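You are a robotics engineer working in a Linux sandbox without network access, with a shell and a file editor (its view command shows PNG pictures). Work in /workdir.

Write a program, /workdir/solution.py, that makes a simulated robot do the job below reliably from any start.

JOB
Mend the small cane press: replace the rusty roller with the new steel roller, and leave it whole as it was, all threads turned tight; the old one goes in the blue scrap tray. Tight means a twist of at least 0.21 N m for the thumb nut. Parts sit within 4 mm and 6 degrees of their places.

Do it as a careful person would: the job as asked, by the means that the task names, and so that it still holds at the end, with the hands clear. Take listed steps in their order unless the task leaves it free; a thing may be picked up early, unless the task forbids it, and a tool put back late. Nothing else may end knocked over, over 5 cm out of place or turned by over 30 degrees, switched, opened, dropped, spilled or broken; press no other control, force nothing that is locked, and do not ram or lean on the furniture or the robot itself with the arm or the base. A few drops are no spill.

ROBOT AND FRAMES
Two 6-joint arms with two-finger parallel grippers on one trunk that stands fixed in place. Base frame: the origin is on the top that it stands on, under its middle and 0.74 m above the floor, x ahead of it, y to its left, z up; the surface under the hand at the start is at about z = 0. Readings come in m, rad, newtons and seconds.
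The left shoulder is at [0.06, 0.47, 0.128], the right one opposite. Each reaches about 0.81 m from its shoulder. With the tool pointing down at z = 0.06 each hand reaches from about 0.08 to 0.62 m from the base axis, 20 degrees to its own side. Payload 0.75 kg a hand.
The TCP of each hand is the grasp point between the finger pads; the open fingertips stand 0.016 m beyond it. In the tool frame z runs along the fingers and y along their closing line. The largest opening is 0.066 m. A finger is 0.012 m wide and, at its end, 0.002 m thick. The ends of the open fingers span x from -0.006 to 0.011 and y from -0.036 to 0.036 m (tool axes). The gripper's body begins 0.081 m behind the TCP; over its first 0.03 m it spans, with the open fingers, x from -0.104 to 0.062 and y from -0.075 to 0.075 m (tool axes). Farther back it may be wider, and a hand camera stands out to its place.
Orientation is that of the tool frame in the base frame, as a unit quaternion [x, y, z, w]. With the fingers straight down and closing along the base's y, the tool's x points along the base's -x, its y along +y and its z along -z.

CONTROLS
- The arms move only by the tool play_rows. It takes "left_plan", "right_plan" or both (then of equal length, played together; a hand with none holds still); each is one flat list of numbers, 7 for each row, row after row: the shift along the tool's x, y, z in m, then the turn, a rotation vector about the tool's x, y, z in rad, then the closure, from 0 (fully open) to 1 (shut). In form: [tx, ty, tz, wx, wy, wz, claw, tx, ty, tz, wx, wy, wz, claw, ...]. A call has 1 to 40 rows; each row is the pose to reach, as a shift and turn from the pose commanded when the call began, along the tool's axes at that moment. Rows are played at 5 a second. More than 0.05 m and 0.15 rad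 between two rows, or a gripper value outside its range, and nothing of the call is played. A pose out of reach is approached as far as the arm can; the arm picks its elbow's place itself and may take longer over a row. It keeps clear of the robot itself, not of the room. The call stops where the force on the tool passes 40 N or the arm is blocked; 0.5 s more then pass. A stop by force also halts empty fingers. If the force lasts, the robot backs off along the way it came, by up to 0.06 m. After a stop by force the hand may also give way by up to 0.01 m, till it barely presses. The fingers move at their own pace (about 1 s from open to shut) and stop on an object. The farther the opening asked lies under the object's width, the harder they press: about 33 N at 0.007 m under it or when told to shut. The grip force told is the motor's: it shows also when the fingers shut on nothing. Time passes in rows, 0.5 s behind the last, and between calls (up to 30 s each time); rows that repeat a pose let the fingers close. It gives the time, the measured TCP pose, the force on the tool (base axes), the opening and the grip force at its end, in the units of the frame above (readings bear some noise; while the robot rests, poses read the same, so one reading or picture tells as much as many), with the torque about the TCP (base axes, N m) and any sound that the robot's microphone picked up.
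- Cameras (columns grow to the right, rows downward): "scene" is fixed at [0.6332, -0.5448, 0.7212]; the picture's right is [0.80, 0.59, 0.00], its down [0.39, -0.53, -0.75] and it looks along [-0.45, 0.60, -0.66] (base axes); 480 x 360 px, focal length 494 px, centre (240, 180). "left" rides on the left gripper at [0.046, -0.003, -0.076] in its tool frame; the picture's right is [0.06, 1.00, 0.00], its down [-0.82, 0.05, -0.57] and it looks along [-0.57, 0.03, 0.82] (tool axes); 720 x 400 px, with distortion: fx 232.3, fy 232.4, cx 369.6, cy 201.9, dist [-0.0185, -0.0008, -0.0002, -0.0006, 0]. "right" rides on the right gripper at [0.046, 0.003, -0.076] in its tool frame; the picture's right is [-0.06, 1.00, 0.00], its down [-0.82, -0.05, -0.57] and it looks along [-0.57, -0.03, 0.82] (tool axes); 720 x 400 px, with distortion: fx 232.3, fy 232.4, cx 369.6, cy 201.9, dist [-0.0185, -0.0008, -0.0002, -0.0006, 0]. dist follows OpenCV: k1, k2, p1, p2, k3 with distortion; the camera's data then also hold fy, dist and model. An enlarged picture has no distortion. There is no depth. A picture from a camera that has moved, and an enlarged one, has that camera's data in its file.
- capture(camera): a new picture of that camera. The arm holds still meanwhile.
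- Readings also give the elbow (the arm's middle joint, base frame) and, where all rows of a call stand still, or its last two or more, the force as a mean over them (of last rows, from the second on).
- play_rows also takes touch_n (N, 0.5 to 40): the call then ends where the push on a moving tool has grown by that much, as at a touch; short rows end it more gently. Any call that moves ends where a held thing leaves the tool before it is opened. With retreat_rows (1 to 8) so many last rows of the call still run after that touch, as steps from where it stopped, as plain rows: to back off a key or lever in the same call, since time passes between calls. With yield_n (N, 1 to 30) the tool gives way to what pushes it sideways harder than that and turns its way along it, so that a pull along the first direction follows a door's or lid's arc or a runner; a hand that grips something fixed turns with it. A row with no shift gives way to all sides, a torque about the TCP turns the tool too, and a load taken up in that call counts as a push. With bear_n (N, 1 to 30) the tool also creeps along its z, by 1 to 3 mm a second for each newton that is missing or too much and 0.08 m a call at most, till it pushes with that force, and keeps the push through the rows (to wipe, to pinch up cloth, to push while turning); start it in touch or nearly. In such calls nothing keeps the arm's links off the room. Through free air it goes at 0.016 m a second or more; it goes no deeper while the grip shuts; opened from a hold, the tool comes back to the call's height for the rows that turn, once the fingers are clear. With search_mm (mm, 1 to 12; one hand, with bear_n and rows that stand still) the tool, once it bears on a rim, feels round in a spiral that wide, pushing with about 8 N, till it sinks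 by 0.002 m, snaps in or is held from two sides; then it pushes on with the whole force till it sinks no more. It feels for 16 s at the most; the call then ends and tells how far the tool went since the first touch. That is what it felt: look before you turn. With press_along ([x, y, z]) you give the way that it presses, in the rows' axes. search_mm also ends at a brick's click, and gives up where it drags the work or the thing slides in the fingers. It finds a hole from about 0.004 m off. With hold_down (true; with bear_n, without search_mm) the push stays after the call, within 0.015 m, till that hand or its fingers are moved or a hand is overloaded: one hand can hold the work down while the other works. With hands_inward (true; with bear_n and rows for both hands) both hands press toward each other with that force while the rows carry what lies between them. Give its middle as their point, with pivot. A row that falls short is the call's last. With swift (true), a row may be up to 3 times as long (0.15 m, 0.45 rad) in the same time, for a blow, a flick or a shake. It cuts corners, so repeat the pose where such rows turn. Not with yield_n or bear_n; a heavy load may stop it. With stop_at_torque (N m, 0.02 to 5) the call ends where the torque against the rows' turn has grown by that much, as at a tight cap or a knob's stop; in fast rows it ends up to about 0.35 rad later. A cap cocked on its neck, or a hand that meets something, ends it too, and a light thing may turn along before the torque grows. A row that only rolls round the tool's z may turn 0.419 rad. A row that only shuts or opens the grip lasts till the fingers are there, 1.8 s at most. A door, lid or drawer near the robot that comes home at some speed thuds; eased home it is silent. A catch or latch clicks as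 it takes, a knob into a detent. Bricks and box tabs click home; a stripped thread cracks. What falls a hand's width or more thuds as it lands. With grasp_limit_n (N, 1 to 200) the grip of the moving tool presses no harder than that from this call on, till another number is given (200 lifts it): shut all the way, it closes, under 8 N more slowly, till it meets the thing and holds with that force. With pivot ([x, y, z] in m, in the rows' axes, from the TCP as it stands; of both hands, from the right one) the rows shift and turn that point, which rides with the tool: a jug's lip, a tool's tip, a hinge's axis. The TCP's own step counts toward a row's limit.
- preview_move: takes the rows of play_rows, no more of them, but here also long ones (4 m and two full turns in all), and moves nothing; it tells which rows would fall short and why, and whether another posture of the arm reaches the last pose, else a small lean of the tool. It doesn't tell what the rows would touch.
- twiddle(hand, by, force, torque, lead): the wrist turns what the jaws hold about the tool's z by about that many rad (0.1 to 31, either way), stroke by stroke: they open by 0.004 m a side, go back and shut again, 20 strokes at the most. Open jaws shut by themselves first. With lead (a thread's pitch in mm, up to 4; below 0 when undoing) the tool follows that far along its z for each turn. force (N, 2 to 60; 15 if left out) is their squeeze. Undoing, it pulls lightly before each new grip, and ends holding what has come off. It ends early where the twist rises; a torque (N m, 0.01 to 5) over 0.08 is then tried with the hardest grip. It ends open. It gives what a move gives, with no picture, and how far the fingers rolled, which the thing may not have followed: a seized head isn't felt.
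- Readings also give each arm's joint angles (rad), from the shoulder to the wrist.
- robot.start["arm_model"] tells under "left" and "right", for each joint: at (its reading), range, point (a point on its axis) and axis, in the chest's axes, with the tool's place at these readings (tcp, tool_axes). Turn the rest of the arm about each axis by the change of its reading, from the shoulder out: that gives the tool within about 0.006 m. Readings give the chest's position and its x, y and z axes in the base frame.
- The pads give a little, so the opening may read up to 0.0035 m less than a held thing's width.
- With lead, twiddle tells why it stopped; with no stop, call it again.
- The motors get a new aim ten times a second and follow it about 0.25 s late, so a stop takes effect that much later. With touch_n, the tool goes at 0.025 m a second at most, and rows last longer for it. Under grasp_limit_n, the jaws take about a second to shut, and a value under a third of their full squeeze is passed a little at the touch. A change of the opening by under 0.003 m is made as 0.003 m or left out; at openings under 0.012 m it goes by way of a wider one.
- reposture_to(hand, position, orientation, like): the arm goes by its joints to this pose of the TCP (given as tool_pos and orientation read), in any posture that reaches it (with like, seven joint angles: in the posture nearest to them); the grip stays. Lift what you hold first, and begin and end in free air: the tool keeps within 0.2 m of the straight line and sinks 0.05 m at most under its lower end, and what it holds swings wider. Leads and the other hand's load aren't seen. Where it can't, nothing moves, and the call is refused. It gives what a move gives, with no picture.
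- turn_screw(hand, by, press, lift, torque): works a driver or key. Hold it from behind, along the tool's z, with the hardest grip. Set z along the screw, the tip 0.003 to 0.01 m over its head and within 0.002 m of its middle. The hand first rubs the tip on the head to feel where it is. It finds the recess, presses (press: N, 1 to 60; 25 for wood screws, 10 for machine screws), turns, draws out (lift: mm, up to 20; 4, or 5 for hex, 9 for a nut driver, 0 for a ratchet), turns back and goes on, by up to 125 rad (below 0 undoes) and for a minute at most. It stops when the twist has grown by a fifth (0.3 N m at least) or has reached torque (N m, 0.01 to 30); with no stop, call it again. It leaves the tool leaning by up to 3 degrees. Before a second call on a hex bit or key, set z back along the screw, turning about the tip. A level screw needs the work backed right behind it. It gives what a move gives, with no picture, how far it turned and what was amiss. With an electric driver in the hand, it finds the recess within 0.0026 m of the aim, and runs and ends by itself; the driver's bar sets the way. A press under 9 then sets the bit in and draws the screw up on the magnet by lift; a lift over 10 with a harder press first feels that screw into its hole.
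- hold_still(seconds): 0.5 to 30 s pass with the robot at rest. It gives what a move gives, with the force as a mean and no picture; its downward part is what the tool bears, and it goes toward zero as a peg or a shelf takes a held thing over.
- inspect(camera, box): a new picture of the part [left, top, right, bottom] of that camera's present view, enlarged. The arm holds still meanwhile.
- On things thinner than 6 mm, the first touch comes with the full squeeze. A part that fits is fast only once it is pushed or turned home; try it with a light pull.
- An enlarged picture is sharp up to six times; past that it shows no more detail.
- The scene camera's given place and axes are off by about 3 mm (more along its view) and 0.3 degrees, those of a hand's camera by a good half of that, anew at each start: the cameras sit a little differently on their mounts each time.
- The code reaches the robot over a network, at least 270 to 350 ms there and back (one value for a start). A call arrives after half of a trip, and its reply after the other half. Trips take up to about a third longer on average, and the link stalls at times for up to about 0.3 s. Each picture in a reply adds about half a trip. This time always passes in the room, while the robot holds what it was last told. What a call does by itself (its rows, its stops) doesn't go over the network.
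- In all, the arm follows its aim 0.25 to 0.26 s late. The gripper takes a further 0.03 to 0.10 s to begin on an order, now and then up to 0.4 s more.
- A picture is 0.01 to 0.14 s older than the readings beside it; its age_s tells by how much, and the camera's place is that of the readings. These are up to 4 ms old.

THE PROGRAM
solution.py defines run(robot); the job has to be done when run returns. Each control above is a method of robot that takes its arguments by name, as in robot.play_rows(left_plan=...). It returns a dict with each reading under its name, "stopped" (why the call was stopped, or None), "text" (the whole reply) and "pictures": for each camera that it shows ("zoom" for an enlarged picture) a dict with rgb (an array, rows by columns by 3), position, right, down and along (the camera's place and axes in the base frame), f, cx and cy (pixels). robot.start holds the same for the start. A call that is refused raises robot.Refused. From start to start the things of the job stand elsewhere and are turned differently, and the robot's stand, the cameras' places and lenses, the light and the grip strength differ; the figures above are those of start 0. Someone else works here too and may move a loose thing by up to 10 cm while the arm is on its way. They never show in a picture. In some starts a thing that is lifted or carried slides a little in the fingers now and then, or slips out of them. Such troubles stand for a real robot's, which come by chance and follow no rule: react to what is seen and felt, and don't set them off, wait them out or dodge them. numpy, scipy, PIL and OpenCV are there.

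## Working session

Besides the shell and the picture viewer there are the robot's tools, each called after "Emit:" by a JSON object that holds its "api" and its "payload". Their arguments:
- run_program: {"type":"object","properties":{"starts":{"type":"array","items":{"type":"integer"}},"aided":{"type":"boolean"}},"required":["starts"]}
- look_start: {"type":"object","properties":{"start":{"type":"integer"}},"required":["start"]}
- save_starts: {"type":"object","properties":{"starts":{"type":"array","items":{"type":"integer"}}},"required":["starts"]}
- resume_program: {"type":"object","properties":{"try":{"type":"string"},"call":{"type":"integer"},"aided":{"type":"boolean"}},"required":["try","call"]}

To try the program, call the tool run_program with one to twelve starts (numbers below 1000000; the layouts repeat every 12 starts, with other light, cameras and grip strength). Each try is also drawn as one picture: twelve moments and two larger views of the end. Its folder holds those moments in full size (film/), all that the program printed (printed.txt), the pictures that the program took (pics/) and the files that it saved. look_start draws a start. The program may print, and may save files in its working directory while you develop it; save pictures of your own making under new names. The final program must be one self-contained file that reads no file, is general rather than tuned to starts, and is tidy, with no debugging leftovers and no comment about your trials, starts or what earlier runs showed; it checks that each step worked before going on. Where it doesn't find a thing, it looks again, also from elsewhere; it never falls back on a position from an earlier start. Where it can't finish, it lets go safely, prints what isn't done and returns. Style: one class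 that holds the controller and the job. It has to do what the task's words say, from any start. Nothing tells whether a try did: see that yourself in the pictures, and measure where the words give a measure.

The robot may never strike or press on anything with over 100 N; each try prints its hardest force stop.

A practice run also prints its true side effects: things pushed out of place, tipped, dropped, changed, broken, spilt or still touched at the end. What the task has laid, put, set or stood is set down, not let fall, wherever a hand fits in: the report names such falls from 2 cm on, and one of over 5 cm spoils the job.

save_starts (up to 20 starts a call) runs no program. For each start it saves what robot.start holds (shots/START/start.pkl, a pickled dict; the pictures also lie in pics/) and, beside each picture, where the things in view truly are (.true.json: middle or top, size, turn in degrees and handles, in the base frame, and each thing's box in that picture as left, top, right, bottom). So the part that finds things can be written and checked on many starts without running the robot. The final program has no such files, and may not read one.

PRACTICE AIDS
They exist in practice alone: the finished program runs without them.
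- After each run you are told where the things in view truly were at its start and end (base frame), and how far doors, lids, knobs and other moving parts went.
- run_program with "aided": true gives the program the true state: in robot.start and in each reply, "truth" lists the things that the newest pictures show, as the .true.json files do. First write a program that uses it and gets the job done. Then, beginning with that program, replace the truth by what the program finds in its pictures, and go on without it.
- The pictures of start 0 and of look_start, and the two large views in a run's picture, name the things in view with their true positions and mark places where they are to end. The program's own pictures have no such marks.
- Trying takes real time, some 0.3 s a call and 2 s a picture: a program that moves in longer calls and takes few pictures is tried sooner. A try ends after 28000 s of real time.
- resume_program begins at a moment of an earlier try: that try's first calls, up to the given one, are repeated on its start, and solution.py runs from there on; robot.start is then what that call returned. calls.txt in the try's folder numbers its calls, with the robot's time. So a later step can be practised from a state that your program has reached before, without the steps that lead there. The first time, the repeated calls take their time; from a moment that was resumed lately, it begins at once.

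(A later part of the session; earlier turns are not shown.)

View /tmp/m.png

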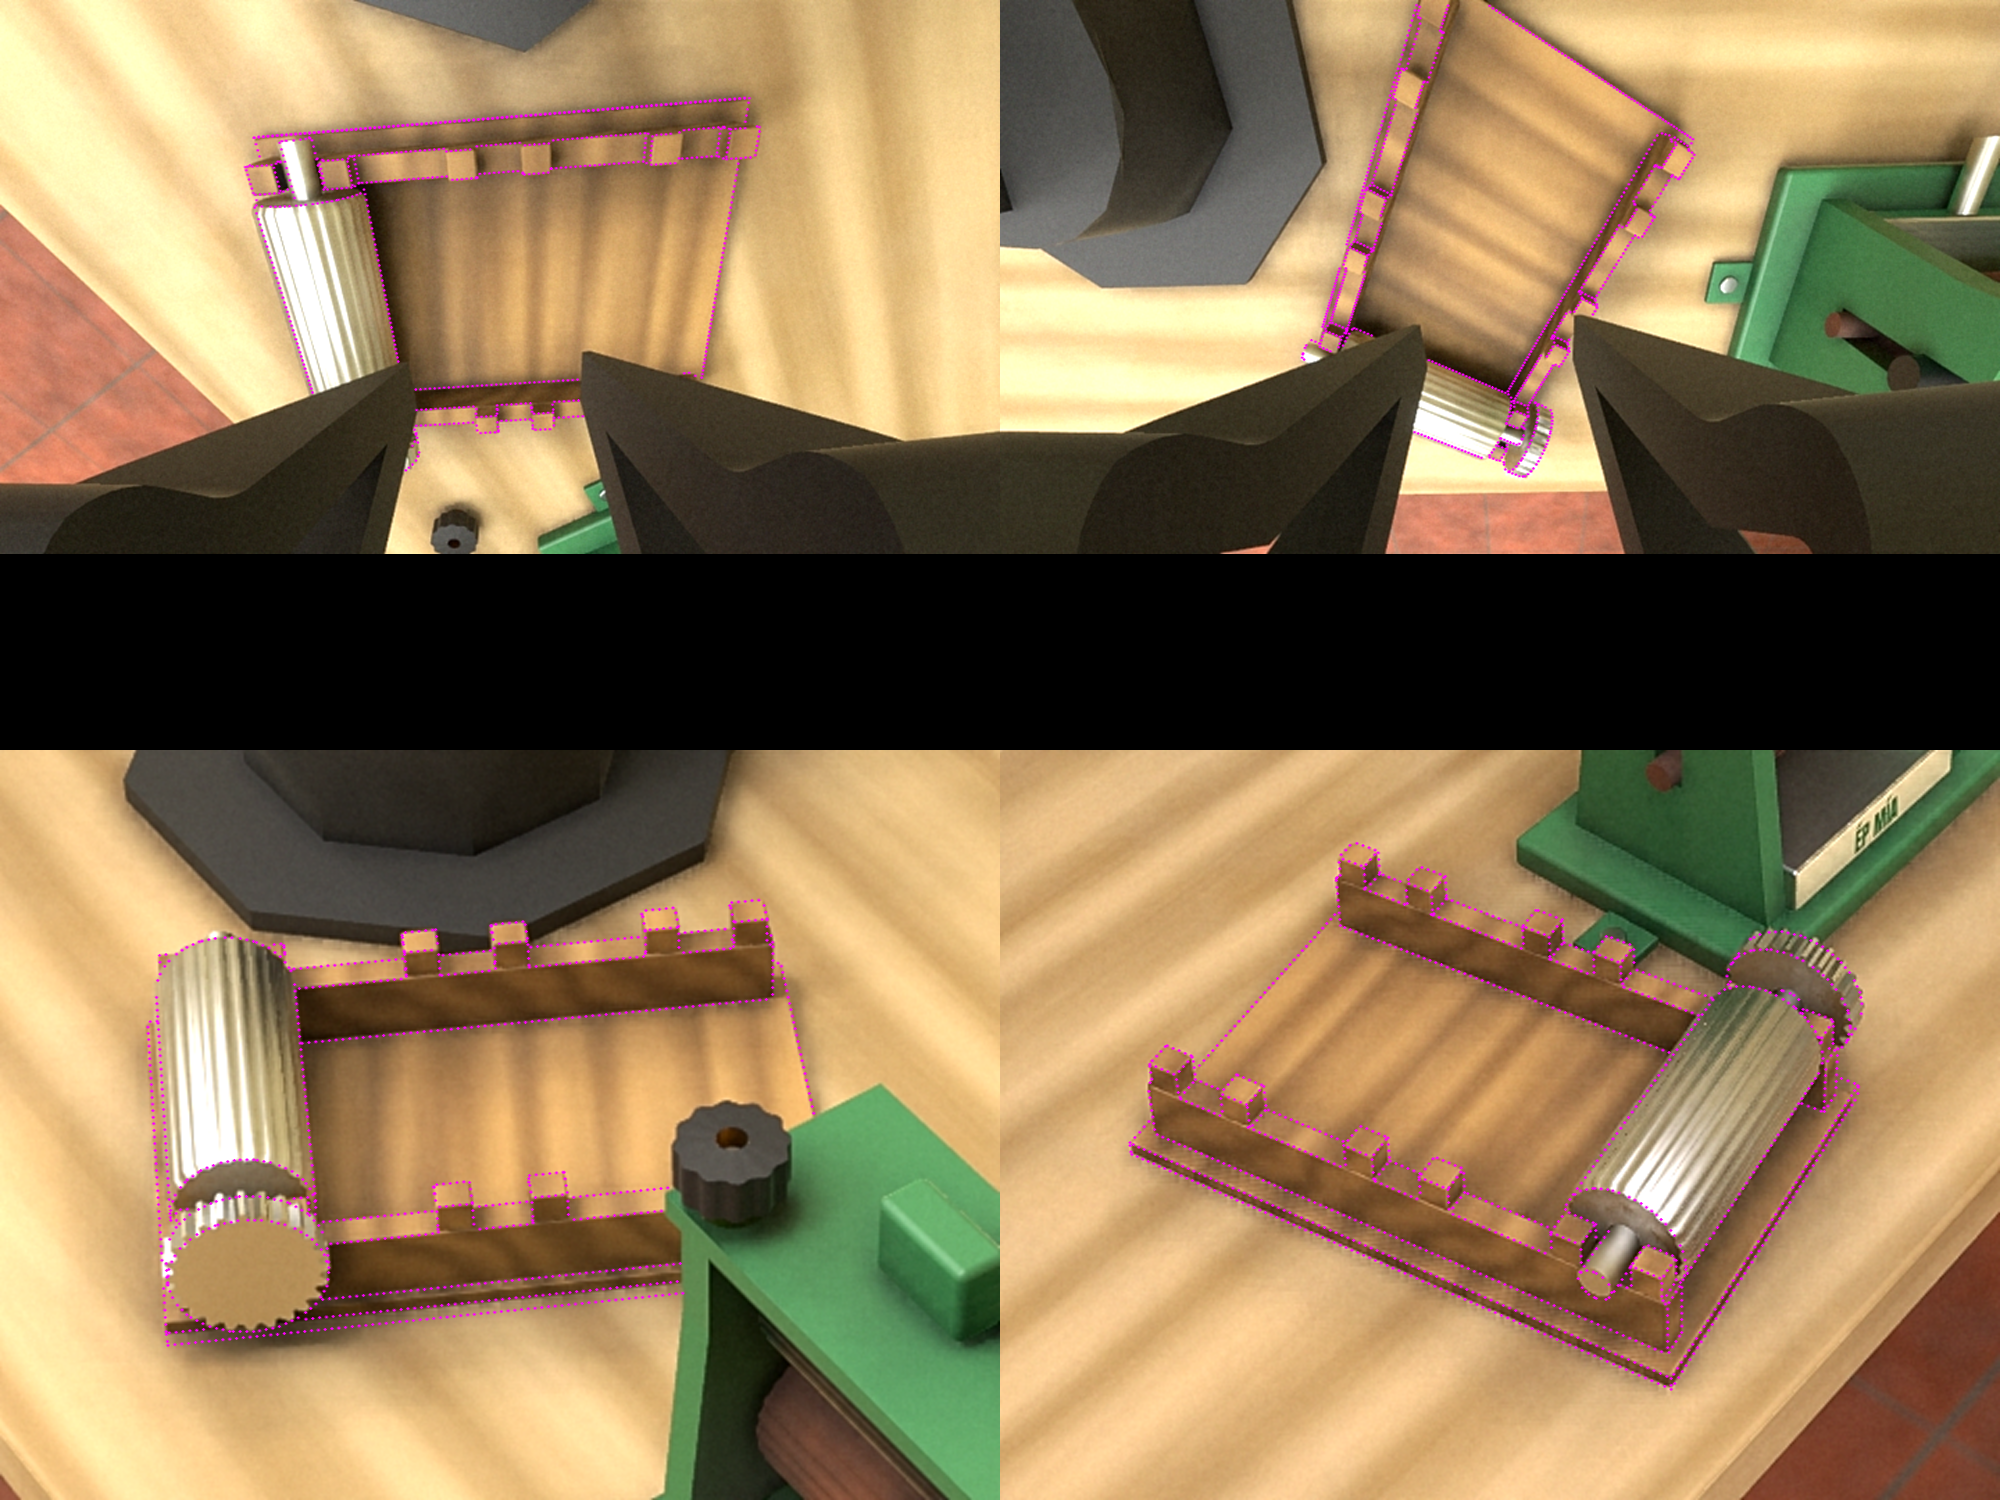

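```bash
cd /workdir; ls dev runs; wc -l dev/*.py; cat dev/build.sh
```

```text
dev:
KEEP
P_press.pkl
a_core.py
b_models.py
ba0.py
base0.py
build.sh
c_vision.py
d_arm.py
e_ctl.py
f_job.py
fitgeo.py
fitrest.py
geo0.py
geo1.py
geo2.py
groups.pkl
kin.py
mont.py
off.py
old
t1.py
t10.py
t11.py
t12.py
t13.py
t14.py
t15.py
t16.py
t17.py
t18.py
t19.py
t2.py
t3.py
t4.py
t5.py
t6.py
t7.py
t8.py
t9.py
util.py
vis0.py
x_exp.py
z_debug.py

runs:
002_start1
003_start0
003_start10
003_start7
004_start10
005_start9
006_start7
006_start9
007_start9
008_start2
008_start9
009_start2
009_start9
010_start9
011_start0
011_start1
011_start6
012_start0
012_start1
012_start3
012_start6
   121 dev/a_core.py
   110 dev/b_models.py
    42 dev/ba0.py
    44 dev/base0.py
   249 dev/c_vision.py
    84 dev/d_arm.py
   295 dev/e_ctl.py
   190 dev/f_job.py
    46 dev/fitgeo.py
    38 dev/fitrest.py
    42 dev/geo0.py
    25 dev/geo1.py
    16 dev/geo2.py
    20 dev/kin.py
    14 dev/mont.py
    29 dev/off.py
    12 dev/t1.py
    18 dev/t10.py
    19 dev/t11.py
    28 dev/t12.py
    17 dev/t13.py
    15 dev/t14.py
    12 dev/t15.py
    17 dev/t16.py
    10 dev/t17.py
    10 dev/t18.py
     8 dev/t19.py
    19 dev/t2.py
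    21 dev/t3.py
    18 dev/t4.py
    26 dev/t5.py
    27 dev/t6.py
    42 dev/t7.py
     8 dev/t8.py
     9 dev/t9.py
    34 dev/util.py
   101 dev/vis0.py
    28 dev/x_exp.py
    63 dev/z_debug.py
  1927 total
#!/bin/bash
cd /workdir/dev; cat a_core.py b_models.py c_vision.py d_arm.py e_ctl.py $(ls f_*.py 2>/dev/null) z_debug.py "$@" > ../solution.py; python3 -m py_compile ../solution.py
```

```bash
cd /workdir/dev; cat a_core.py b_models.py
```

```text
"""Mend the cane press: swap the rusty roller for the new one and close the press again."""
from types import SimpleNamespace as Record

import cv2
import numpy as np
from scipy.spatial import ConvexHull
from scipy.spatial.transform import Rotation

MM, DEG = 1e-3, np.pi / 180


# ---------------------------------------------------------------- poses (4 x 4) and twists (shift, rotation vector)

def frame(position=(0, 0, 0), axes=None):
    pose = np.eye(4)
    pose[:3, 3] = position
    if axes is not None:
        pose[:3, :3] = axes
    return pose


def turn(axis, angle):
    return frame(axes=Rotation.from_euler(axis, angle).as_matrix())


def shift(x=0.0, y=0.0, z=0.0):
    return frame((x, y, z))


def at(x, y, z):
    """A shift given in mm."""
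    return frame(np.array([x, y, z]) * MM)


def inverse(pose):
    return frame(-pose[:3, :3].T @ pose[:3, 3], pose[:3, :3].T)


def apply(pose, points):
    return np.asarray(points) @ pose[:3, :3].T + pose[:3, 3]


def from_twist(twist):
    return frame(twist[:3], Rotation.from_rotvec(twist[3:]).as_matrix())


def to_twist(pose):
    return np.r_[pose[:3, 3], Rotation.from_matrix(pose[:3, :3]).as_rotvec()]


def heading(pose):
    return np.arctan2(pose[1, 0], pose[0, 0])


def adjoint(pose):
    axes = pose[:3, :3]
    return np.block([[axes, np.cross(pose[:3, 3], axes.T).T], [np.zeros((3, 3)), axes]])


def spread(pose, millimetres, degrees):
    """Covariance of a pose that is unsure by so much along and about its own axes, alike or axis by axis."""
    root = adjoint(pose) * np.r_[np.ones(3) * millimetres * MM, np.ones(3) * degrees * DEG]
    return root @ root.T


def carry(pose, covariance):
    return adjoint(pose) @ covariance @ adjoint(pose).T


# ---------------------------------------------------------------- shapes, as unions of convex solids given in mm

GREEN, DARK, BLUE, RUST, WOOD, STEEL, BRASS, PLAIN = range(8)


def box(x0, x1, y0, y1, z0, z1, radius=0):
    bevel = ((1, 0.414, 0.414), (0.414, 1, 0.414), (0.414, 0.414, 1)) if radius else ((0, 0, 0),)
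    return np.array([(x + sx * radius * (a - 1), y + sy * radius * (b - 1), z + sz * radius * (c - 1))
                     for x, sx in ((x0, -1), (x1, 1)) for y, sy in ((y0, -1), (y1, 1))
                     for z, sz in ((z0, -1), (z1, 1)) for a, b, c in bevel], float)


def rod(axis, centre, radius, start, end, sides=20):
    angle = np.arange(sides) * 2 * np.pi / sides
    ring = np.c_[np.cos(angle), np.sin(angle)] * radius * 2 / (1 + np.cos(np.pi / sides)) + centre
    return np.vstack([np.insert(ring, axis, a, 1) for a in (start, end)])


def slab(outline_xz, y0, y1):
    return np.array([(x, y, z) for x, z in outline_xz for y in (y0, y1)], float)


def moved(solids, pose):
    return [(apply(pose, points * MM) / MM, paint, weight) for points, paint, weight in solids]


def shape(solids):
    """Planes and edges of (points, paint, weight of its edges) solids; one of weight 0 only hides."""
    planes, edges, normals, owner, corners = [], [], [], [], []
    for index, (points, _, _) in enumerate(solids):
        hull = ConvexHull(np.asarray(points) * MM)
        faces, first = hull.equations, sum(map(len, corners))
        planes.append(faces[np.unique(np.round(faces, 5) + 0.0, axis=0, return_index=True)[1]])
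        for i, (triangle, neighbours) in enumerate(zip(hull.simplices, hull.neighbors)):
            for corner, j in enumerate(neighbours):
                if j > i and faces[i, :3] @ faces[j, :3] < 0.9999:
                    edges.append(np.delete(triangle, corner) + first)
                    normals.append((faces[i, :3], faces[j, :3]))
                    owner.append(index)
        corners.append(hull.points)
    normals = np.array(normals)
    return Record(planes=np.vstack(planes), starts=np.cumsum([0] + [len(p) for p in planes[:-1]]), solids=corners,
                  corners=np.vstack(corners), edges=np.array(edges), normals=normals, owner=np.array(owner),
                  sharp=(normals[:, 0] * normals[:, 1]).sum(1) < 0.66, paint=np.array([s[1] for s in solids]),
                  weight=np.array([s[2] for s in solids], float))


def clearance(body, pose, points):
    """A low estimate of how far the nearest of some points lies outside a shape."""
    heights = apply(inverse(pose), points) @ body.planes[:, :3].T + body.planes[:, 3]
    return np.maximum.reduceat(heights, body.starts, 1).min()


def press_solids():
    """The frame of the press: z up from the table, y along the rollers toward the hand wheel."""
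    solids = [(box(-60, 60, -85, 115, 0, 12, 2), GREEN, 1), (box(47.6, 49.6, -51.4, 51.4, 13, 35.4), PLAIN, 1),
              (box(-49.6, 47.6, -51.4, 51.4, 12, 35.3), PLAIN, 0), (rod(1, (-34, 55), 30, 94, 104, 12), GREEN, 0),
              (rod(1, (-34, 55), 9, 60, 100, 8), STEEL, 0), (rod(1, (-20, 72), 8, 100, 136, 8), DARK, 0),
              (box(-12, 12, -107, -85, 0, 3), GREEN, 1), (box(-12, 12, 115, 137, 0, 3), GREEN, 1),
              (rod(2, (0, -97), 4.5, 3, 6, 12), STEEL, 1), (rod(2, (0, 127), 4.5, 3, 6, 12), STEEL, 1)]
    for side in (1, -1):
        faces = (52 * side, 64 * side)
        solids += [(slab([(-46, 12), (46, 12), (41.3, 60), (-41.3, 60)], *faces), GREEN, 1)]
        for s in (1, -1):
            solids += [(slab([(6.4 * s, 60), (41.3 * s, 60), (36 * s, 114), (6.4 * s, 114)], *faces), GREEN, 1),
                       (slab([(8.4 * s, 114), (36 * s, 114), (36 * s, 142), (11.4 * s, 142), (8.4 * s, 137)], *faces), GREEN, 1)]
        stud = (-24 * side, 58 * side)
        solids += [(np.vstack([rod(2, stud, 3.9, 142, 166.7, 12), rod(2, stud, 2.9, 166.7, 167.7, 12)]), STEEL, 1)]
    return solids


def roller_solids(journal, paint, gear_paint):
    return [(rod(1, (0, 0), 22, -49, 49, 24), paint, 1), (rod(1, (0, 0), journal, -70.6, 68.8, 16), paint, 1),
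            (rod(1, (0, 0), 24.5, 68.8, 78.2), gear_paint, 0.3)]


def bridge_solids():
    """The origin is the middle of the plate's upper face."""
    tongue = [(-5.4, -25.3), (5.4, -25.3), (7.7, -19), (-7.7, -19), (7.7, -8), (-7.7, -8)]
    return [(box(-36, 36, -72, 72, -8, 0), GREEN, 1), (box(-7.8, 7.8, -17.8, 17.8, -3, 26, 2.9), GREEN, 1),
            (slab(tongue, 52, 64), BRASS, 1), (slab(tongue, -64, -52), BRASS, 1),
            (rod(2, (24, -58), 4.9, -1, 0.05, 16), PLAIN, 1), (rod(2, (-24, 58), 4.9, -1, 0.05, 16), PLAIN, 1)]


def nut_solids():
    """The origin is the middle of the hub's foot."""
    lobes = [np.array([(15.5 * np.cos(a), 15.5 * np.sin(a), z) for lobe in range(first, 360, 60)
                       for a in (lobe + np.array([-2.2, 2.2])) * DEG for z in (9.6, 24)]) for first in (0, 30)]
    return [(six, DARK, 0.7) for six in lobes] + [(rod(2, (0, 0), 8.7, 0, 9.6), BRASS, 0.5), (rod(2, (0, 0), 4.4, 23, 24.05), PLAIN, 1)]


def rest_solids():
    """The origin is under its middle; x points to the notch of the new roller."""
    solids = [(box(-105, 105, -68, 68, 0, 5), WOOD, 1)]
    for rail in ((53, 63), (-63, -53)):
        solids += [(box(-100, 100, *rail, 5, 30), WOOD, 1)]
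        solids += [(box(notch + 9 * s, notch + 20 * s, *rail, 30, 41), WOOD, 1) for notch in (-78, 0, 78) for s in (1, -1)]
    return solids


def tray_solids():
    arc = np.linspace(0, np.pi / 2, 4)
    return [(np.array([(sx * (55 - inset + 10 * np.cos(a)), sy * (90 - inset + 10 * np.sin(a)), z) for inset, z in ((4, 0), (0, 35))
                       for sx in (1, -1) for sy in (1, -1) for a in arc]), BLUE, 1)]


def trunk_solids():
    """The robot's pole and the feet of its arms."""
    solids = [(rod(2, (0, 0), 50, 0, 90, 12), PLAIN, 0), (rod(2, (0, 0), 20, 0, 600, 8), PLAIN, 0)]
    return solids + [(rod(2, (60, y), radius, 0, top, 12), DARK, 0) for y in (-470, 470) for radius, top in ((105, 12), (60, 160))]


def finger_solids(gap):
    """The two fingers in the tool's frame."""
    wedge = ((14.8, (-1.9, 8.1), (0, 1.6)), (-35, (-20, 17.7), (5, 24.7)))
    root = ((-35, (-23, 24), (5, 26)), (-62, (-31, 28), (5, 28)))
    return [(np.array([(x, side * (gap / MM / 2 + y), z) for z, xs, ys in part for x in xs for y in ys]), DARK, weight)
            for side in (1, -1) for part, weight in ((wedge, 1), (root, 0))]


def palm_solids():
    """The gripper's body in the tool's frame: rail, camera housing, camera and wrist."""
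    return [(box(*size), DARK, 0) for size in ((-33, 33, -75, 75, -111, -70), (-104, -30, -22, 22, -145, -81),
                                               (33, 62, -9, 9, -95, -74), (-35, 35, -35, 35, -220, -111))]


def hand_points(gap):
    """Points all over the hand, for checking that it has room."""
    shares = np.linspace(0, 1, 7)[:, None, None, None]
    return np.vstack([np.unique((shares * points + (1 - shares) * points[:, None]).reshape(-1, 3).round(), axis=0)
                      for points, _, _ in finger_solids(gap) + palm_solids()[:3]]) * MM


def fixture(solids, paint, symmetry):
    return Record(solids=solids, paint=paint, symmetry=symmetry, lies=[np.eye(4)], base="table", pose=None)


def roller(journal, paint, gear_paint, height):
    return Record(solids=roller_solids(journal, paint, gear_paint), paint=paint, symmetry=1, base="press", pose=at(0, 0, height),
                  seat=at(0, 0, height), grip=at(0, 3, 8), width=44 * MM, weight=3.0, entry=(166 - height) * MM,
                  lies=[at(0, 0, 23.5) @ turn("x", 1.4 * DEG)])


def nut(x, y):
    return Record(solids=nut_solids(), paint=DARK, symmetry=12, base="press", pose=at(x, y, 150), seat=at(x, y, 150),
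                  grip=at(0, 0, 25), width=30 * MM, weight=0.3, entry=21 * MM, lies=[np.eye(4)])


def catalogue():
    """All things, each with the base that it is on and its pose there. A seat is a part's pose in the press, the entry
    is how far above that it first may touch, and the lies are the ways in which it rests on the table."""
    things = {"press": fixture(press_solids(), GREEN, 1), "tray": fixture(tray_solids(), BLUE, 2), "rest": fixture(rest_solids(), WOOD, 1),
              "trunk": fixture(trunk_solids(), DARK, 1),
              "rusty roller": roller(6, RUST, RUST, 66), "new roller": roller(6, STEEL, STEEL, 66),
              "top roller": roller(8, DARK, BRASS, 116), "front nut": nut(24, -58), "back nut": nut(-24, 58),
              "bridge": Record(solids=bridge_solids(), paint=GREEN, symmetry=2, base="press", pose=at(0, 0, 150), seat=at(0, 0, 150),
                               grip=at(0, 0, 20), width=15.6 * MM, weight=1.0, entry=29 * MM, lies=[at(0, 0, 25.3)])}
    things["new roller"].base, things["new roller"].pose = "rest", at(78, 0, 36)
    things["trunk"].pose = np.eye(4)
    for thing in things.values():
        thing.shape = shape(thing.solids)
    return things
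```

```bash
cd /workdir/dev; cat c_vision.py d_arm.py
```

```text
# ---------------------------------------------------------------- finding a shape in a picture

CELL = 0.005
TABLE = np.stack(np.meshgrid(np.arange(0, 0.5, CELL), np.arange(-0.55, 0.55, CELL), 0.0, indexing="ij"), -1)[:, :, 0]


def ramp(value, low, high):
    return np.clip((value - low) / (high - low), 0, 1)


def camera_pose(picture):
    axes = np.array([picture["right"], picture["down"], picture["along"]], float).T
    return frame(picture["position"], Rotation.from_matrix(axes).as_matrix())


def make_view(picture, table=None):
    """A picture without distortion, with its camera and one map for each telling paint.

    Paints are told by how they differ from the table; its colour is taken from this picture unless it is given."""
    rgb = np.asarray(picture["rgb"], np.float32) / 255
    view = Record(f=picture["f"], centre=np.array([picture["cx"], picture["cy"]]) - 0.5, size=np.array(rgb.shape[1::-1]),
                  pose=camera_pose(picture), tone=np.sqrt(cv2.GaussianBlur(rgb, (0, 0), 0.6) + 0.01), rgb=picture["rgb"])
    red, green, blue = np.moveaxis(np.log(cv2.GaussianBlur(rgb, (0, 0), 1.0) + 0.04), 2, 0)
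    colour = np.dstack([np.maximum(red, green), red - green, green - blue])
    if table is None:
        samples, inside = on_table(view, colour, TABLE[:70, 30:-30])
        samples = samples[inside & (samples[..., 1] > 0.03) & (samples[..., 2] > 0.1)]
        table = np.median(samples[samples[:, 0] > np.percentile(samples[:, 0], 95) - 0.5], 0)
    light, redness, yellowness = np.moveaxis(colour - table.astype(np.float32), 2, 0)
    is_green = ramp(np.minimum(table[1] - 0.2 - colour[..., 1], colour[..., 2]), 0.02, 0.2)
    is_blue = ramp(-colour[..., 2], 0.10, 0.30)
    drab = (1 - is_green) * (1 - is_blue)
    is_rust = ramp(-light, 0.1, 0.45) * ramp(redness, 0.08, 0.17)
    is_dark = ramp(-light, 0.4, 0.75) * drab * (1 - ramp(redness, 0.02, 0.1))
    is_wood = ramp(redness, 0.025, 0.075) * ramp(yellowness, -0.08, 0.02)
    is_steel = ramp(-redness, 0.03, 0.1) * ramp(light, -0.6, -0.3) * drab
    view.cues = np.dstack([is_green, is_dark, is_blue, is_rust, is_wood, is_steel]).astype(np.float32)
    view.bare = ((np.abs(redness) < 0.07) & (np.abs(yellowness) < 0.16) & (light > -0.55)).astype(np.float32)
    view.table = table
    return view


def on_table(view, image, points):
    """What a map of the picture shows at a grid of points, and which of them lie within it."""
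    pixels = project(view, apply(inverse(view.pose), points))
    return sample(image, pixels), (pixels > 0).all(2) & (pixels < view.size).all(2)


def project(view, points):
    return points[..., :2] / np.maximum(points[..., 2:], 1e-3) * view.f + view.centre


def rays(view, pixels):
    return np.concatenate([(pixels - view.centre) / view.f, np.ones(pixels.shape[:-1] + (1,))], -1)


def sample(image, pixels):
    pixels = pixels.astype(np.float32)
    return cv2.remap(image, pixels[..., 0], pixels[..., 1], cv2.INTER_LINEAR, borderMode=cv2.BORDER_REPLICATE)


def cast(scene, directions):
    """Depth, paint and normal of what each ray meets first among (shape, pose in the camera)."""
    depth, paint, normal = np.full(len(directions), 9.0), np.full(len(directions), -1), np.zeros((len(directions), 3))
    for body, pose in scene:
        normals = body.planes[:, :3] @ pose[:3, :3].T
        slope = (directions @ normals.T).astype(np.float32)
        slope[slope == 0] = 1e-9
        reach = (normals @ pose[:3, 3] - body.planes[:, 3]).astype(np.float32) / slope
        entries = np.where(slope < 0, reach, -9)
        enter = np.maximum.reduceat(entries, body.starts, 1)
        enter[(enter > np.minimum.reduceat(np.where(slope > 0, reach, 9), body.starts, 1)) | (enter < 0)] = 9
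        first = enter.min(1)
        hit = first < depth
        depth[hit], paint[hit] = first[hit], body.paint[enter[hit].argmin(1)]
        normal[hit] = normals[np.abs(entries[hit] - first[hit, None]).argmin(1)]
    return depth, paint, normal


def outline(view, body, pose, others=(), count=500, margin=-3):
    """Points on the visible edges of a shape, with their normals in the picture and the paint on both sides."""
    corners = apply(pose, body.corners)
    a, b = corners[body.edges[:, 0]], corners[body.edges[:, 1]]
    front = np.einsum("efk,ek->ef", body.normals @ pose[:3, :3].T, a) < 0
    drawn = (front[:, 0] != front[:, 1]) | (body.sharp & front.any(1))
    drawn &= (body.weight[body.owner] > 0) & (a[:, 2] > 0.01) & (b[:, 2] > 0.01)
    if not drawn.any():
        return None
    a, b, weight, rounded = a[drawn], b[drawn], body.weight[body.owner[drawn]], ~body.sharp[drawn]
    along = project(view, b) - project(view, a)
    length = np.hypot(*along.T) + 1e-9
    run = np.cumsum(np.minimum(length, 900))
    step = np.clip(run[-1] / (2 * count), 1.5, 4000 / count)
    marks = np.arange(0, run[-1], step)
    edge = np.searchsorted(run, marks)
    points = b[edge] + (a - b)[edge] * ((run[edge] - marks) / np.minimum(length, 900)[edge])[:, None]
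    pixels = project(view, points)
    inside = (pixels > -margin).all(1) & (pixels < view.size - 1 + margin).all(1)
    edge, points, pixels = edge[inside], points[inside], pixels[inside]
    normal = np.c_[-along[edge, 1], along[edge, 0]] / length[edge, None]
    probes = np.vstack([pixels, pixels - 2 * normal, pixels + 2 * normal])
    depth, paint, facing = (x.reshape((3, len(edge)) + x.shape[1:])
                            for x in cast([(body, pose), *others], rays(view, probes)))
    slack = 0.0007 + points[:, 2] * 8 / view.f
    seen = (paint[1] != paint[2]) | ((facing[1] * facing[2]).sum(1) < 0.8) | (np.abs(depth[1] - depth[2]) > 3 * slack)
    seen &= (depth[0] > points[:, 2] - 0.0007) & (np.minimum(depth[1], depth[2]) > points[:, 2] - slack - 0.01 * rounded[edge])
    if seen.sum() < 12:
        return None
    sign = (paint[2, seen, None] == np.arange(6)) * 1.0 - (paint[1, seen, None] == np.arange(6))
    plain = np.where(paint[1, seen] == paint[2, seen], 0.4, 1.0)
    return Record(points=points[seen], pixels=pixels[seen], normal=normal[seen], sign=sign, step=step,
                  weight=weight[edge[seen]] * plain)


def normal_jacobian(view, points, normal):
    """Pixels by which points move along their normals for each twist of the shape in the camera's frame."""
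    slope = np.c_[normal, -(normal * points[:, :2]).sum(1) / points[:, 2]] * view.f / points[:, 2:]
    return np.c_[slope, np.cross(points, slope)]


def contrast(tone_step, cue_step, sign):
    """From 0 to 1: how much a step in the picture looks like the edge that is expected there."""
    plain = np.minimum(np.linalg.norm(tone_step, axis=-1) / 0.12, 1)
    told = np.clip((cue_step * sign).sum(-1) * 1.5, -0.3, 1)
    return np.where(sign.any(-1), 0.35 * plain + 0.65 * told, 0.7 * plain)


def search(view, edges, covariance, tries=2500):
    """The twist within the covariance that lays the edges best on the picture, by a beam search from coarse to fine."""
    random = np.random.default_rng(1)
    rows = np.vstack([normal_jacobian(view, edges.points, np.tile(n, (len(edges.points), 1))) for n in np.eye(2)])
    motion = rows.T @ rows / len(rows)
    stiffness = np.linalg.inv(covariance)
    reach = np.sqrt(np.trace(motion @ covariance))
    extent = np.sqrt(np.linalg.eigvalsh(np.cov(edges.pixels.T))[0])
    scale = float(np.clip(min(reach / 2.5, extent / 2.5), 1.2, 10))
    twists = np.vstack([np.zeros(6), random.normal(size=(tries, 6)) @ np.linalg.cholesky(covariance).T * 1.2])
    while True:
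        tone, cues = (cv2.GaussianBlur(m, (0, 0), 0.6 * scale) for m in (view.tone, view.cues))
        root = np.linalg.cholesky(np.linalg.inv(stiffness + 3 * motion / scale ** 2))
        for _ in range(3):
            moved = edges.points @ Rotation.from_rotvec(twists[:, 3:]).as_matrix().transpose(0, 2, 1)
            pixels = project(view, moved + twists[:, None, :3])
            before, behind = pixels - scale * edges.normal, pixels + scale * edges.normal
            score = contrast(sample(tone, behind) - sample(tone, before), sample(cues, behind) - sample(cues, before),
                             edges.sign) @ edges.weight / edges.weight.sum()
            score -= 0.004 * np.einsum("ki,ij,kj->k", twists, stiffness, twists)
            beam = []
            for twist in twists[np.argsort(-score)[:300]]:
                if len(beam) < 12 and all((twist - b) @ motion @ (twist - b) > (0.5 * scale) ** 2 for b in beam):
                    beam.append(twist)
            parents = np.repeat(beam, np.r_[100, 50, np.full(10, 25)][:len(beam)], 0)
            twists = np.vstack([beam, parents + random.normal(size=parents.shape) @ root.T])
        if scale < 1.6:
            return beam[0]
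        scale /= 1.6


def match(view, edges, reach):
    """For each edge point, how far along its normal the picture's edge lies, and how clear that is."""
    offsets = np.arange(-reach - 2, reach + 3)
    tangent = edges.normal[:, ::-1] * (1, -1)
    lines = [edges.pixels[:, None] + offsets[:, None] * edges.normal[:, None] + s * tangent[:, None] for s in (-1.5, 0, 1.5)]
    tone, cues = (sum(sample(m, line) for line in lines) / 3 for m in (view.tone, view.cues))
    slope = np.linalg.norm(tone[:, 2:] - tone[:, :-2], axis=2)
    middle = slope[:, 1:-1]
    told = np.clip(((cues[:, 4:] - cues[:, :-4]) * edges.sign[:, None]).sum(2) * 1.5, -0.3, 1)
    merit = ((middle >= slope[:, :-2]) & (middle > slope[:, 2:])) * np.minimum(middle, 0.15) ** 0.7 * (0.4 + told)
    merit *= np.exp(-0.5 * (offsets[2:-2] / (0.6 * reach)) ** 2)
    index, best = np.arange(len(merit)), merit.argmax(1)
    left, peak, right = (slope[index, best + k] for k in range(3))
    offset = offsets[best + 2] + 0.5 * (left - right) / np.minimum(left - 2 * peak + right, -1e-6)
    clear = ramp(peak, 0.012, 0.06) * (merit[index, best] > 0)
    return np.where(clear > 0, offset, 0), clear


def locate(view, body, guess, covariance, others=(), tries=2500):
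    """Pose of a shape in the camera's frame near a guess, with its covariance and the share of edges that fit."""
    edges = outline(view, body, guess, others, 160)
    if edges is None:
        return None
    pose = from_twist(search(view, edges, covariance, tries)) @ guess
    stiffness = np.linalg.inv(covariance)
    for reach in (5, 3, 2, 2):
        edges = outline(view, body, pose, others)
        if edges is None:
            return None
        offset, clear = match(view, edges, reach)
        rows, strayed, step = normal_jacobian(view, edges.points, edges.normal), to_twist(pose @ inverse(guess)), np.zeros(6)
        for _ in range(4):
            miss = offset - rows @ step
            weight = edges.weight * clear / (1 + (miss / (0.35 * reach)) ** 2) ** 2 * min(edges.step / 6, 1)
            information = rows.T @ (rows * weight[:, None])
            step = np.linalg.solve(information + stiffness, rows.T @ (weight * offset) - stiffness @ strayed)
        pose = from_twist(step) @ pose
    fit = (edges.weight * ramp(clear, 0, 0.5) * (np.abs(miss) < 0.8)).sum() / edges.weight.sum()
    return Record(pose=pose, information=information / 4, covariance=np.linalg.inv(information / 4 + stiffness), fit=fit,
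                  length=edges.weight.sum() * edges.step, edges=edges)


def depth_map(view, scene, step=6):
    """Depth of the known shapes at every few pixels."""
    pixels = np.dstack(np.meshgrid(*(np.arange(0, n + step, step) for n in view.size)))
    return cast(scene, rays(view, pixels.reshape(-1, 2)))[0].reshape(pixels.shape[:2]).astype(np.float32), step


def sweep(view, body, stances, low, high, others, grid):
    """The likeliest poses of a shape that has one of the stances anywhere between two corners of the table."""
    to_camera, (hidden, step), blurred, best = inverse(view.pose), depth_map(view, others), {}, []
    counts = np.maximum(np.ceil(np.subtract(high, low) / 0.15), 1).astype(int)
    cell = np.subtract(high, low) / counts
    offsets = np.dstack(np.meshgrid(*(np.arange(-c / 2, c / 2, grid) + grid / 2 for c in cell), 0)).reshape(-1, 3)
    for index in np.ndindex(*counts):
        middle = shift(*(low + (np.array(index) + 0.5) * cell))
        distance = (to_camera @ middle)[2, 3]
        if distance < 0.04:
            continue
        scale = 1.5 ** np.clip(np.round(np.log(0.7 * grid * view.f / distance) / np.log(1.5)), 1, 7)
        if scale not in blurred:
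            blurred[scale] = [cv2.GaussianBlur(m, (0, 0), 0.6 * scale) for m in (view.tone, view.cues)]
        tone, cues = blurred[scale]
        for stance in stances:
            edges = outline(view, body, to_camera @ middle @ stance, count=70, margin=np.inf)
            if edges is None:
                continue
            points = edges.points + (offsets @ to_camera[:3, :3].T)[:, None]
            pixels = project(view, points)
            before, behind = pixels - scale * edges.normal, pixels + scale * edges.normal
            score = contrast(sample(tone, behind) - sample(tone, before), sample(cues, behind) - sample(cues, before), edges.sign)
            seen = (pixels > 0).all(2) & (pixels < view.size).all(2) & (sample(hidden, pixels / step) > points[..., 2])
            score = np.where(seen, score, 0.15) @ edges.weight / edges.weight.sum()
            best += [(score[k], shift(*offsets[k]) @ middle @ stance) for k in np.argsort(-score)[:3]]
    kept = []
    for _, pose in sorted(best, key=lambda entry: -entry[0]):
        if len(kept) < 8 and all(np.abs(apply(pose, body.corners) - apply(k, body.corners)).max() > 3 * grid for k in kept):
            kept.append(pose)
    return kept


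def painted(view, body, pose, paint, others):
    """How well, from 0 to 1, the visible faces of one paint show it in the picture."""
    pixels = np.clip(project(view, apply(pose, body.corners)), 0, view.size - 1)
    pixels = np.dstack(np.meshgrid(*np.linspace(pixels.min(0), pixels.max(0), 32).T))
    directions = rays(view, pixels.reshape(-1, 2))
    depth, paints, _ = cast([(body, pose)], directions)
    seen = (paints == paint) & (depth < cast(others, directions)[0])
    return float(sample(view.cues[..., paint], pixels).ravel()[seen].mean()) if seen.sum() > 8 else 0.0


# ---------------------------------------------------------------- the arms

HANDS = ("left", "right")
JOINTS = [0, 1, 3, 4, 5, 6]
OPENING, CRUISE, ROLL = 0.066, 0.235, 2.85
DEAD_BAND = np.array([2.3, 17, 4.5, 1.7, 2.3, 2.2]) * 1e-3


def hand_pose(position, facing, lean=0.0):
    """Fingers down with the camera looking toward facing; a lean makes it look more steeply down."""
    return frame(position) @ turn("z", facing) @ frame(axes=np.diag([-1.0, 1, -1])) @ turn("y", lean)


def facing_of(pose):
    return np.arctan2(-pose[1, 0], -pose[0, 0])


def wrap(angle):
    return (angle + np.pi) % (2 * np.pi) - np.pi


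def at_height(pose, height):
    return shift(z=height - pose[2, 3]) @ pose


def between(a, b, share):
    return a @ from_twist(to_twist(inverse(a) @ b) * share)


def make_arm(start, hand):
    model = start["arm_model"][hand]
    chest = frame(start["chest position"], np.array(start["chest axes"]).T)
    axes = np.array(model["axis"])[JOINTS] @ chest[:3, :3].T
    tool = chest @ frame(model["tcp"], Rotation.from_matrix(np.array(model["tool_axes"]).T).as_matrix())
    arm = Record(at=np.array(model["at"])[JOINTS], points=apply(chest, np.array(model["point"])[JOINTS]), tool=tool,
                 axes=axes / np.linalg.norm(axes, axis=1)[:, None], limits=np.array(model["range"])[JOINTS],
                 slack=np.zeros(6), claw=0.0, seen=None, mounts=[])
    size = error_basis(arm, arm.at, np.eye(4), 0).shape[1]
    arm.errors, arm.doubt = np.zeros(size), np.eye(size)
    return arm


def chain(arm, angles):
    """Pose of the tool, pose of each joint, and the twist that each joint gives for one rad."""
    pose, joints, twists = np.eye(4), [], []
    for point, axis, turned in zip(arm.points, arm.axes, Rotation.from_rotvec(arm.axes * (angles - arm.at)[:, None]).as_matrix()):
        joints.append(pose @ frame(point))
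        twists.append(np.r_[np.cross(joints[-1][:3, 3], pose[:3, :3] @ axis), pose[:3, :3] @ axis])
        pose = pose @ frame(point - turned @ point, turned)
    return pose @ arm.tool, joints, np.array(twists).T


def solve_joints(arm, pose, angles):
    """Joint angles near the given ones that reach a pose, and whether they do so within their ranges."""
    for _ in range(30):
        tool, _, twists = chain(arm, angles)
        miss, rows = to_twist(inverse(tool) @ pose), adjoint(inverse(tool)) @ twists
        if np.abs(miss).max() < 2e-5:
            return angles, bool(((angles > arm.limits[:, 0] + 0.04) & (angles < arm.limits[:, 1] - 0.04)).all())
        step = np.linalg.solve(rows.T @ rows + 1e-5 * np.eye(6), rows.T @ miss)
        angles = angles + step / max(1, np.abs(step).max() / 0.5)
    return angles, False


def error_basis(arm, angles, mount, load):
    """How each unknown fault of the arm, at one standard deviation, twists the hand's camera in its own frame."""
    tool, joints, twists = chain(arm, angles)
    sag = twists.T @ np.r_[0, 0, -load, np.cross(tool[:3, 3], (0, 0, -load))]
    columns = [np.diag([0.012, 0.012, 0.002, 0.002, 0.002, 0.02]), twists * [0.02, 0.01, 0.01, 0.03, 0.03, 0.03],
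               twists * sag * 0.005] + [adjoint(joint) * np.repeat((0.0007, 0.003), 3) for joint in joints]
    return np.hstack([adjoint(inverse(tool @ mount)) @ np.hstack(columns), np.diag(np.repeat((0.0017, 0.003), 3))])


def level(place, lie, height=None):
    """The nearest pose in which a thing lies so on a level top, at a given height or at that which it seems to have."""
    ground = place @ inverse(lie)
    return shift(*ground[:2, 3], ground[2, 3] if height is None else height) @ turn("z", heading(ground)) @ lie


def home(hand):
    side = 1 if hand == "left" else -1
    return hand_pose((0.28, 0.55 * side, 0.26), -side * 90 * DEG)
```

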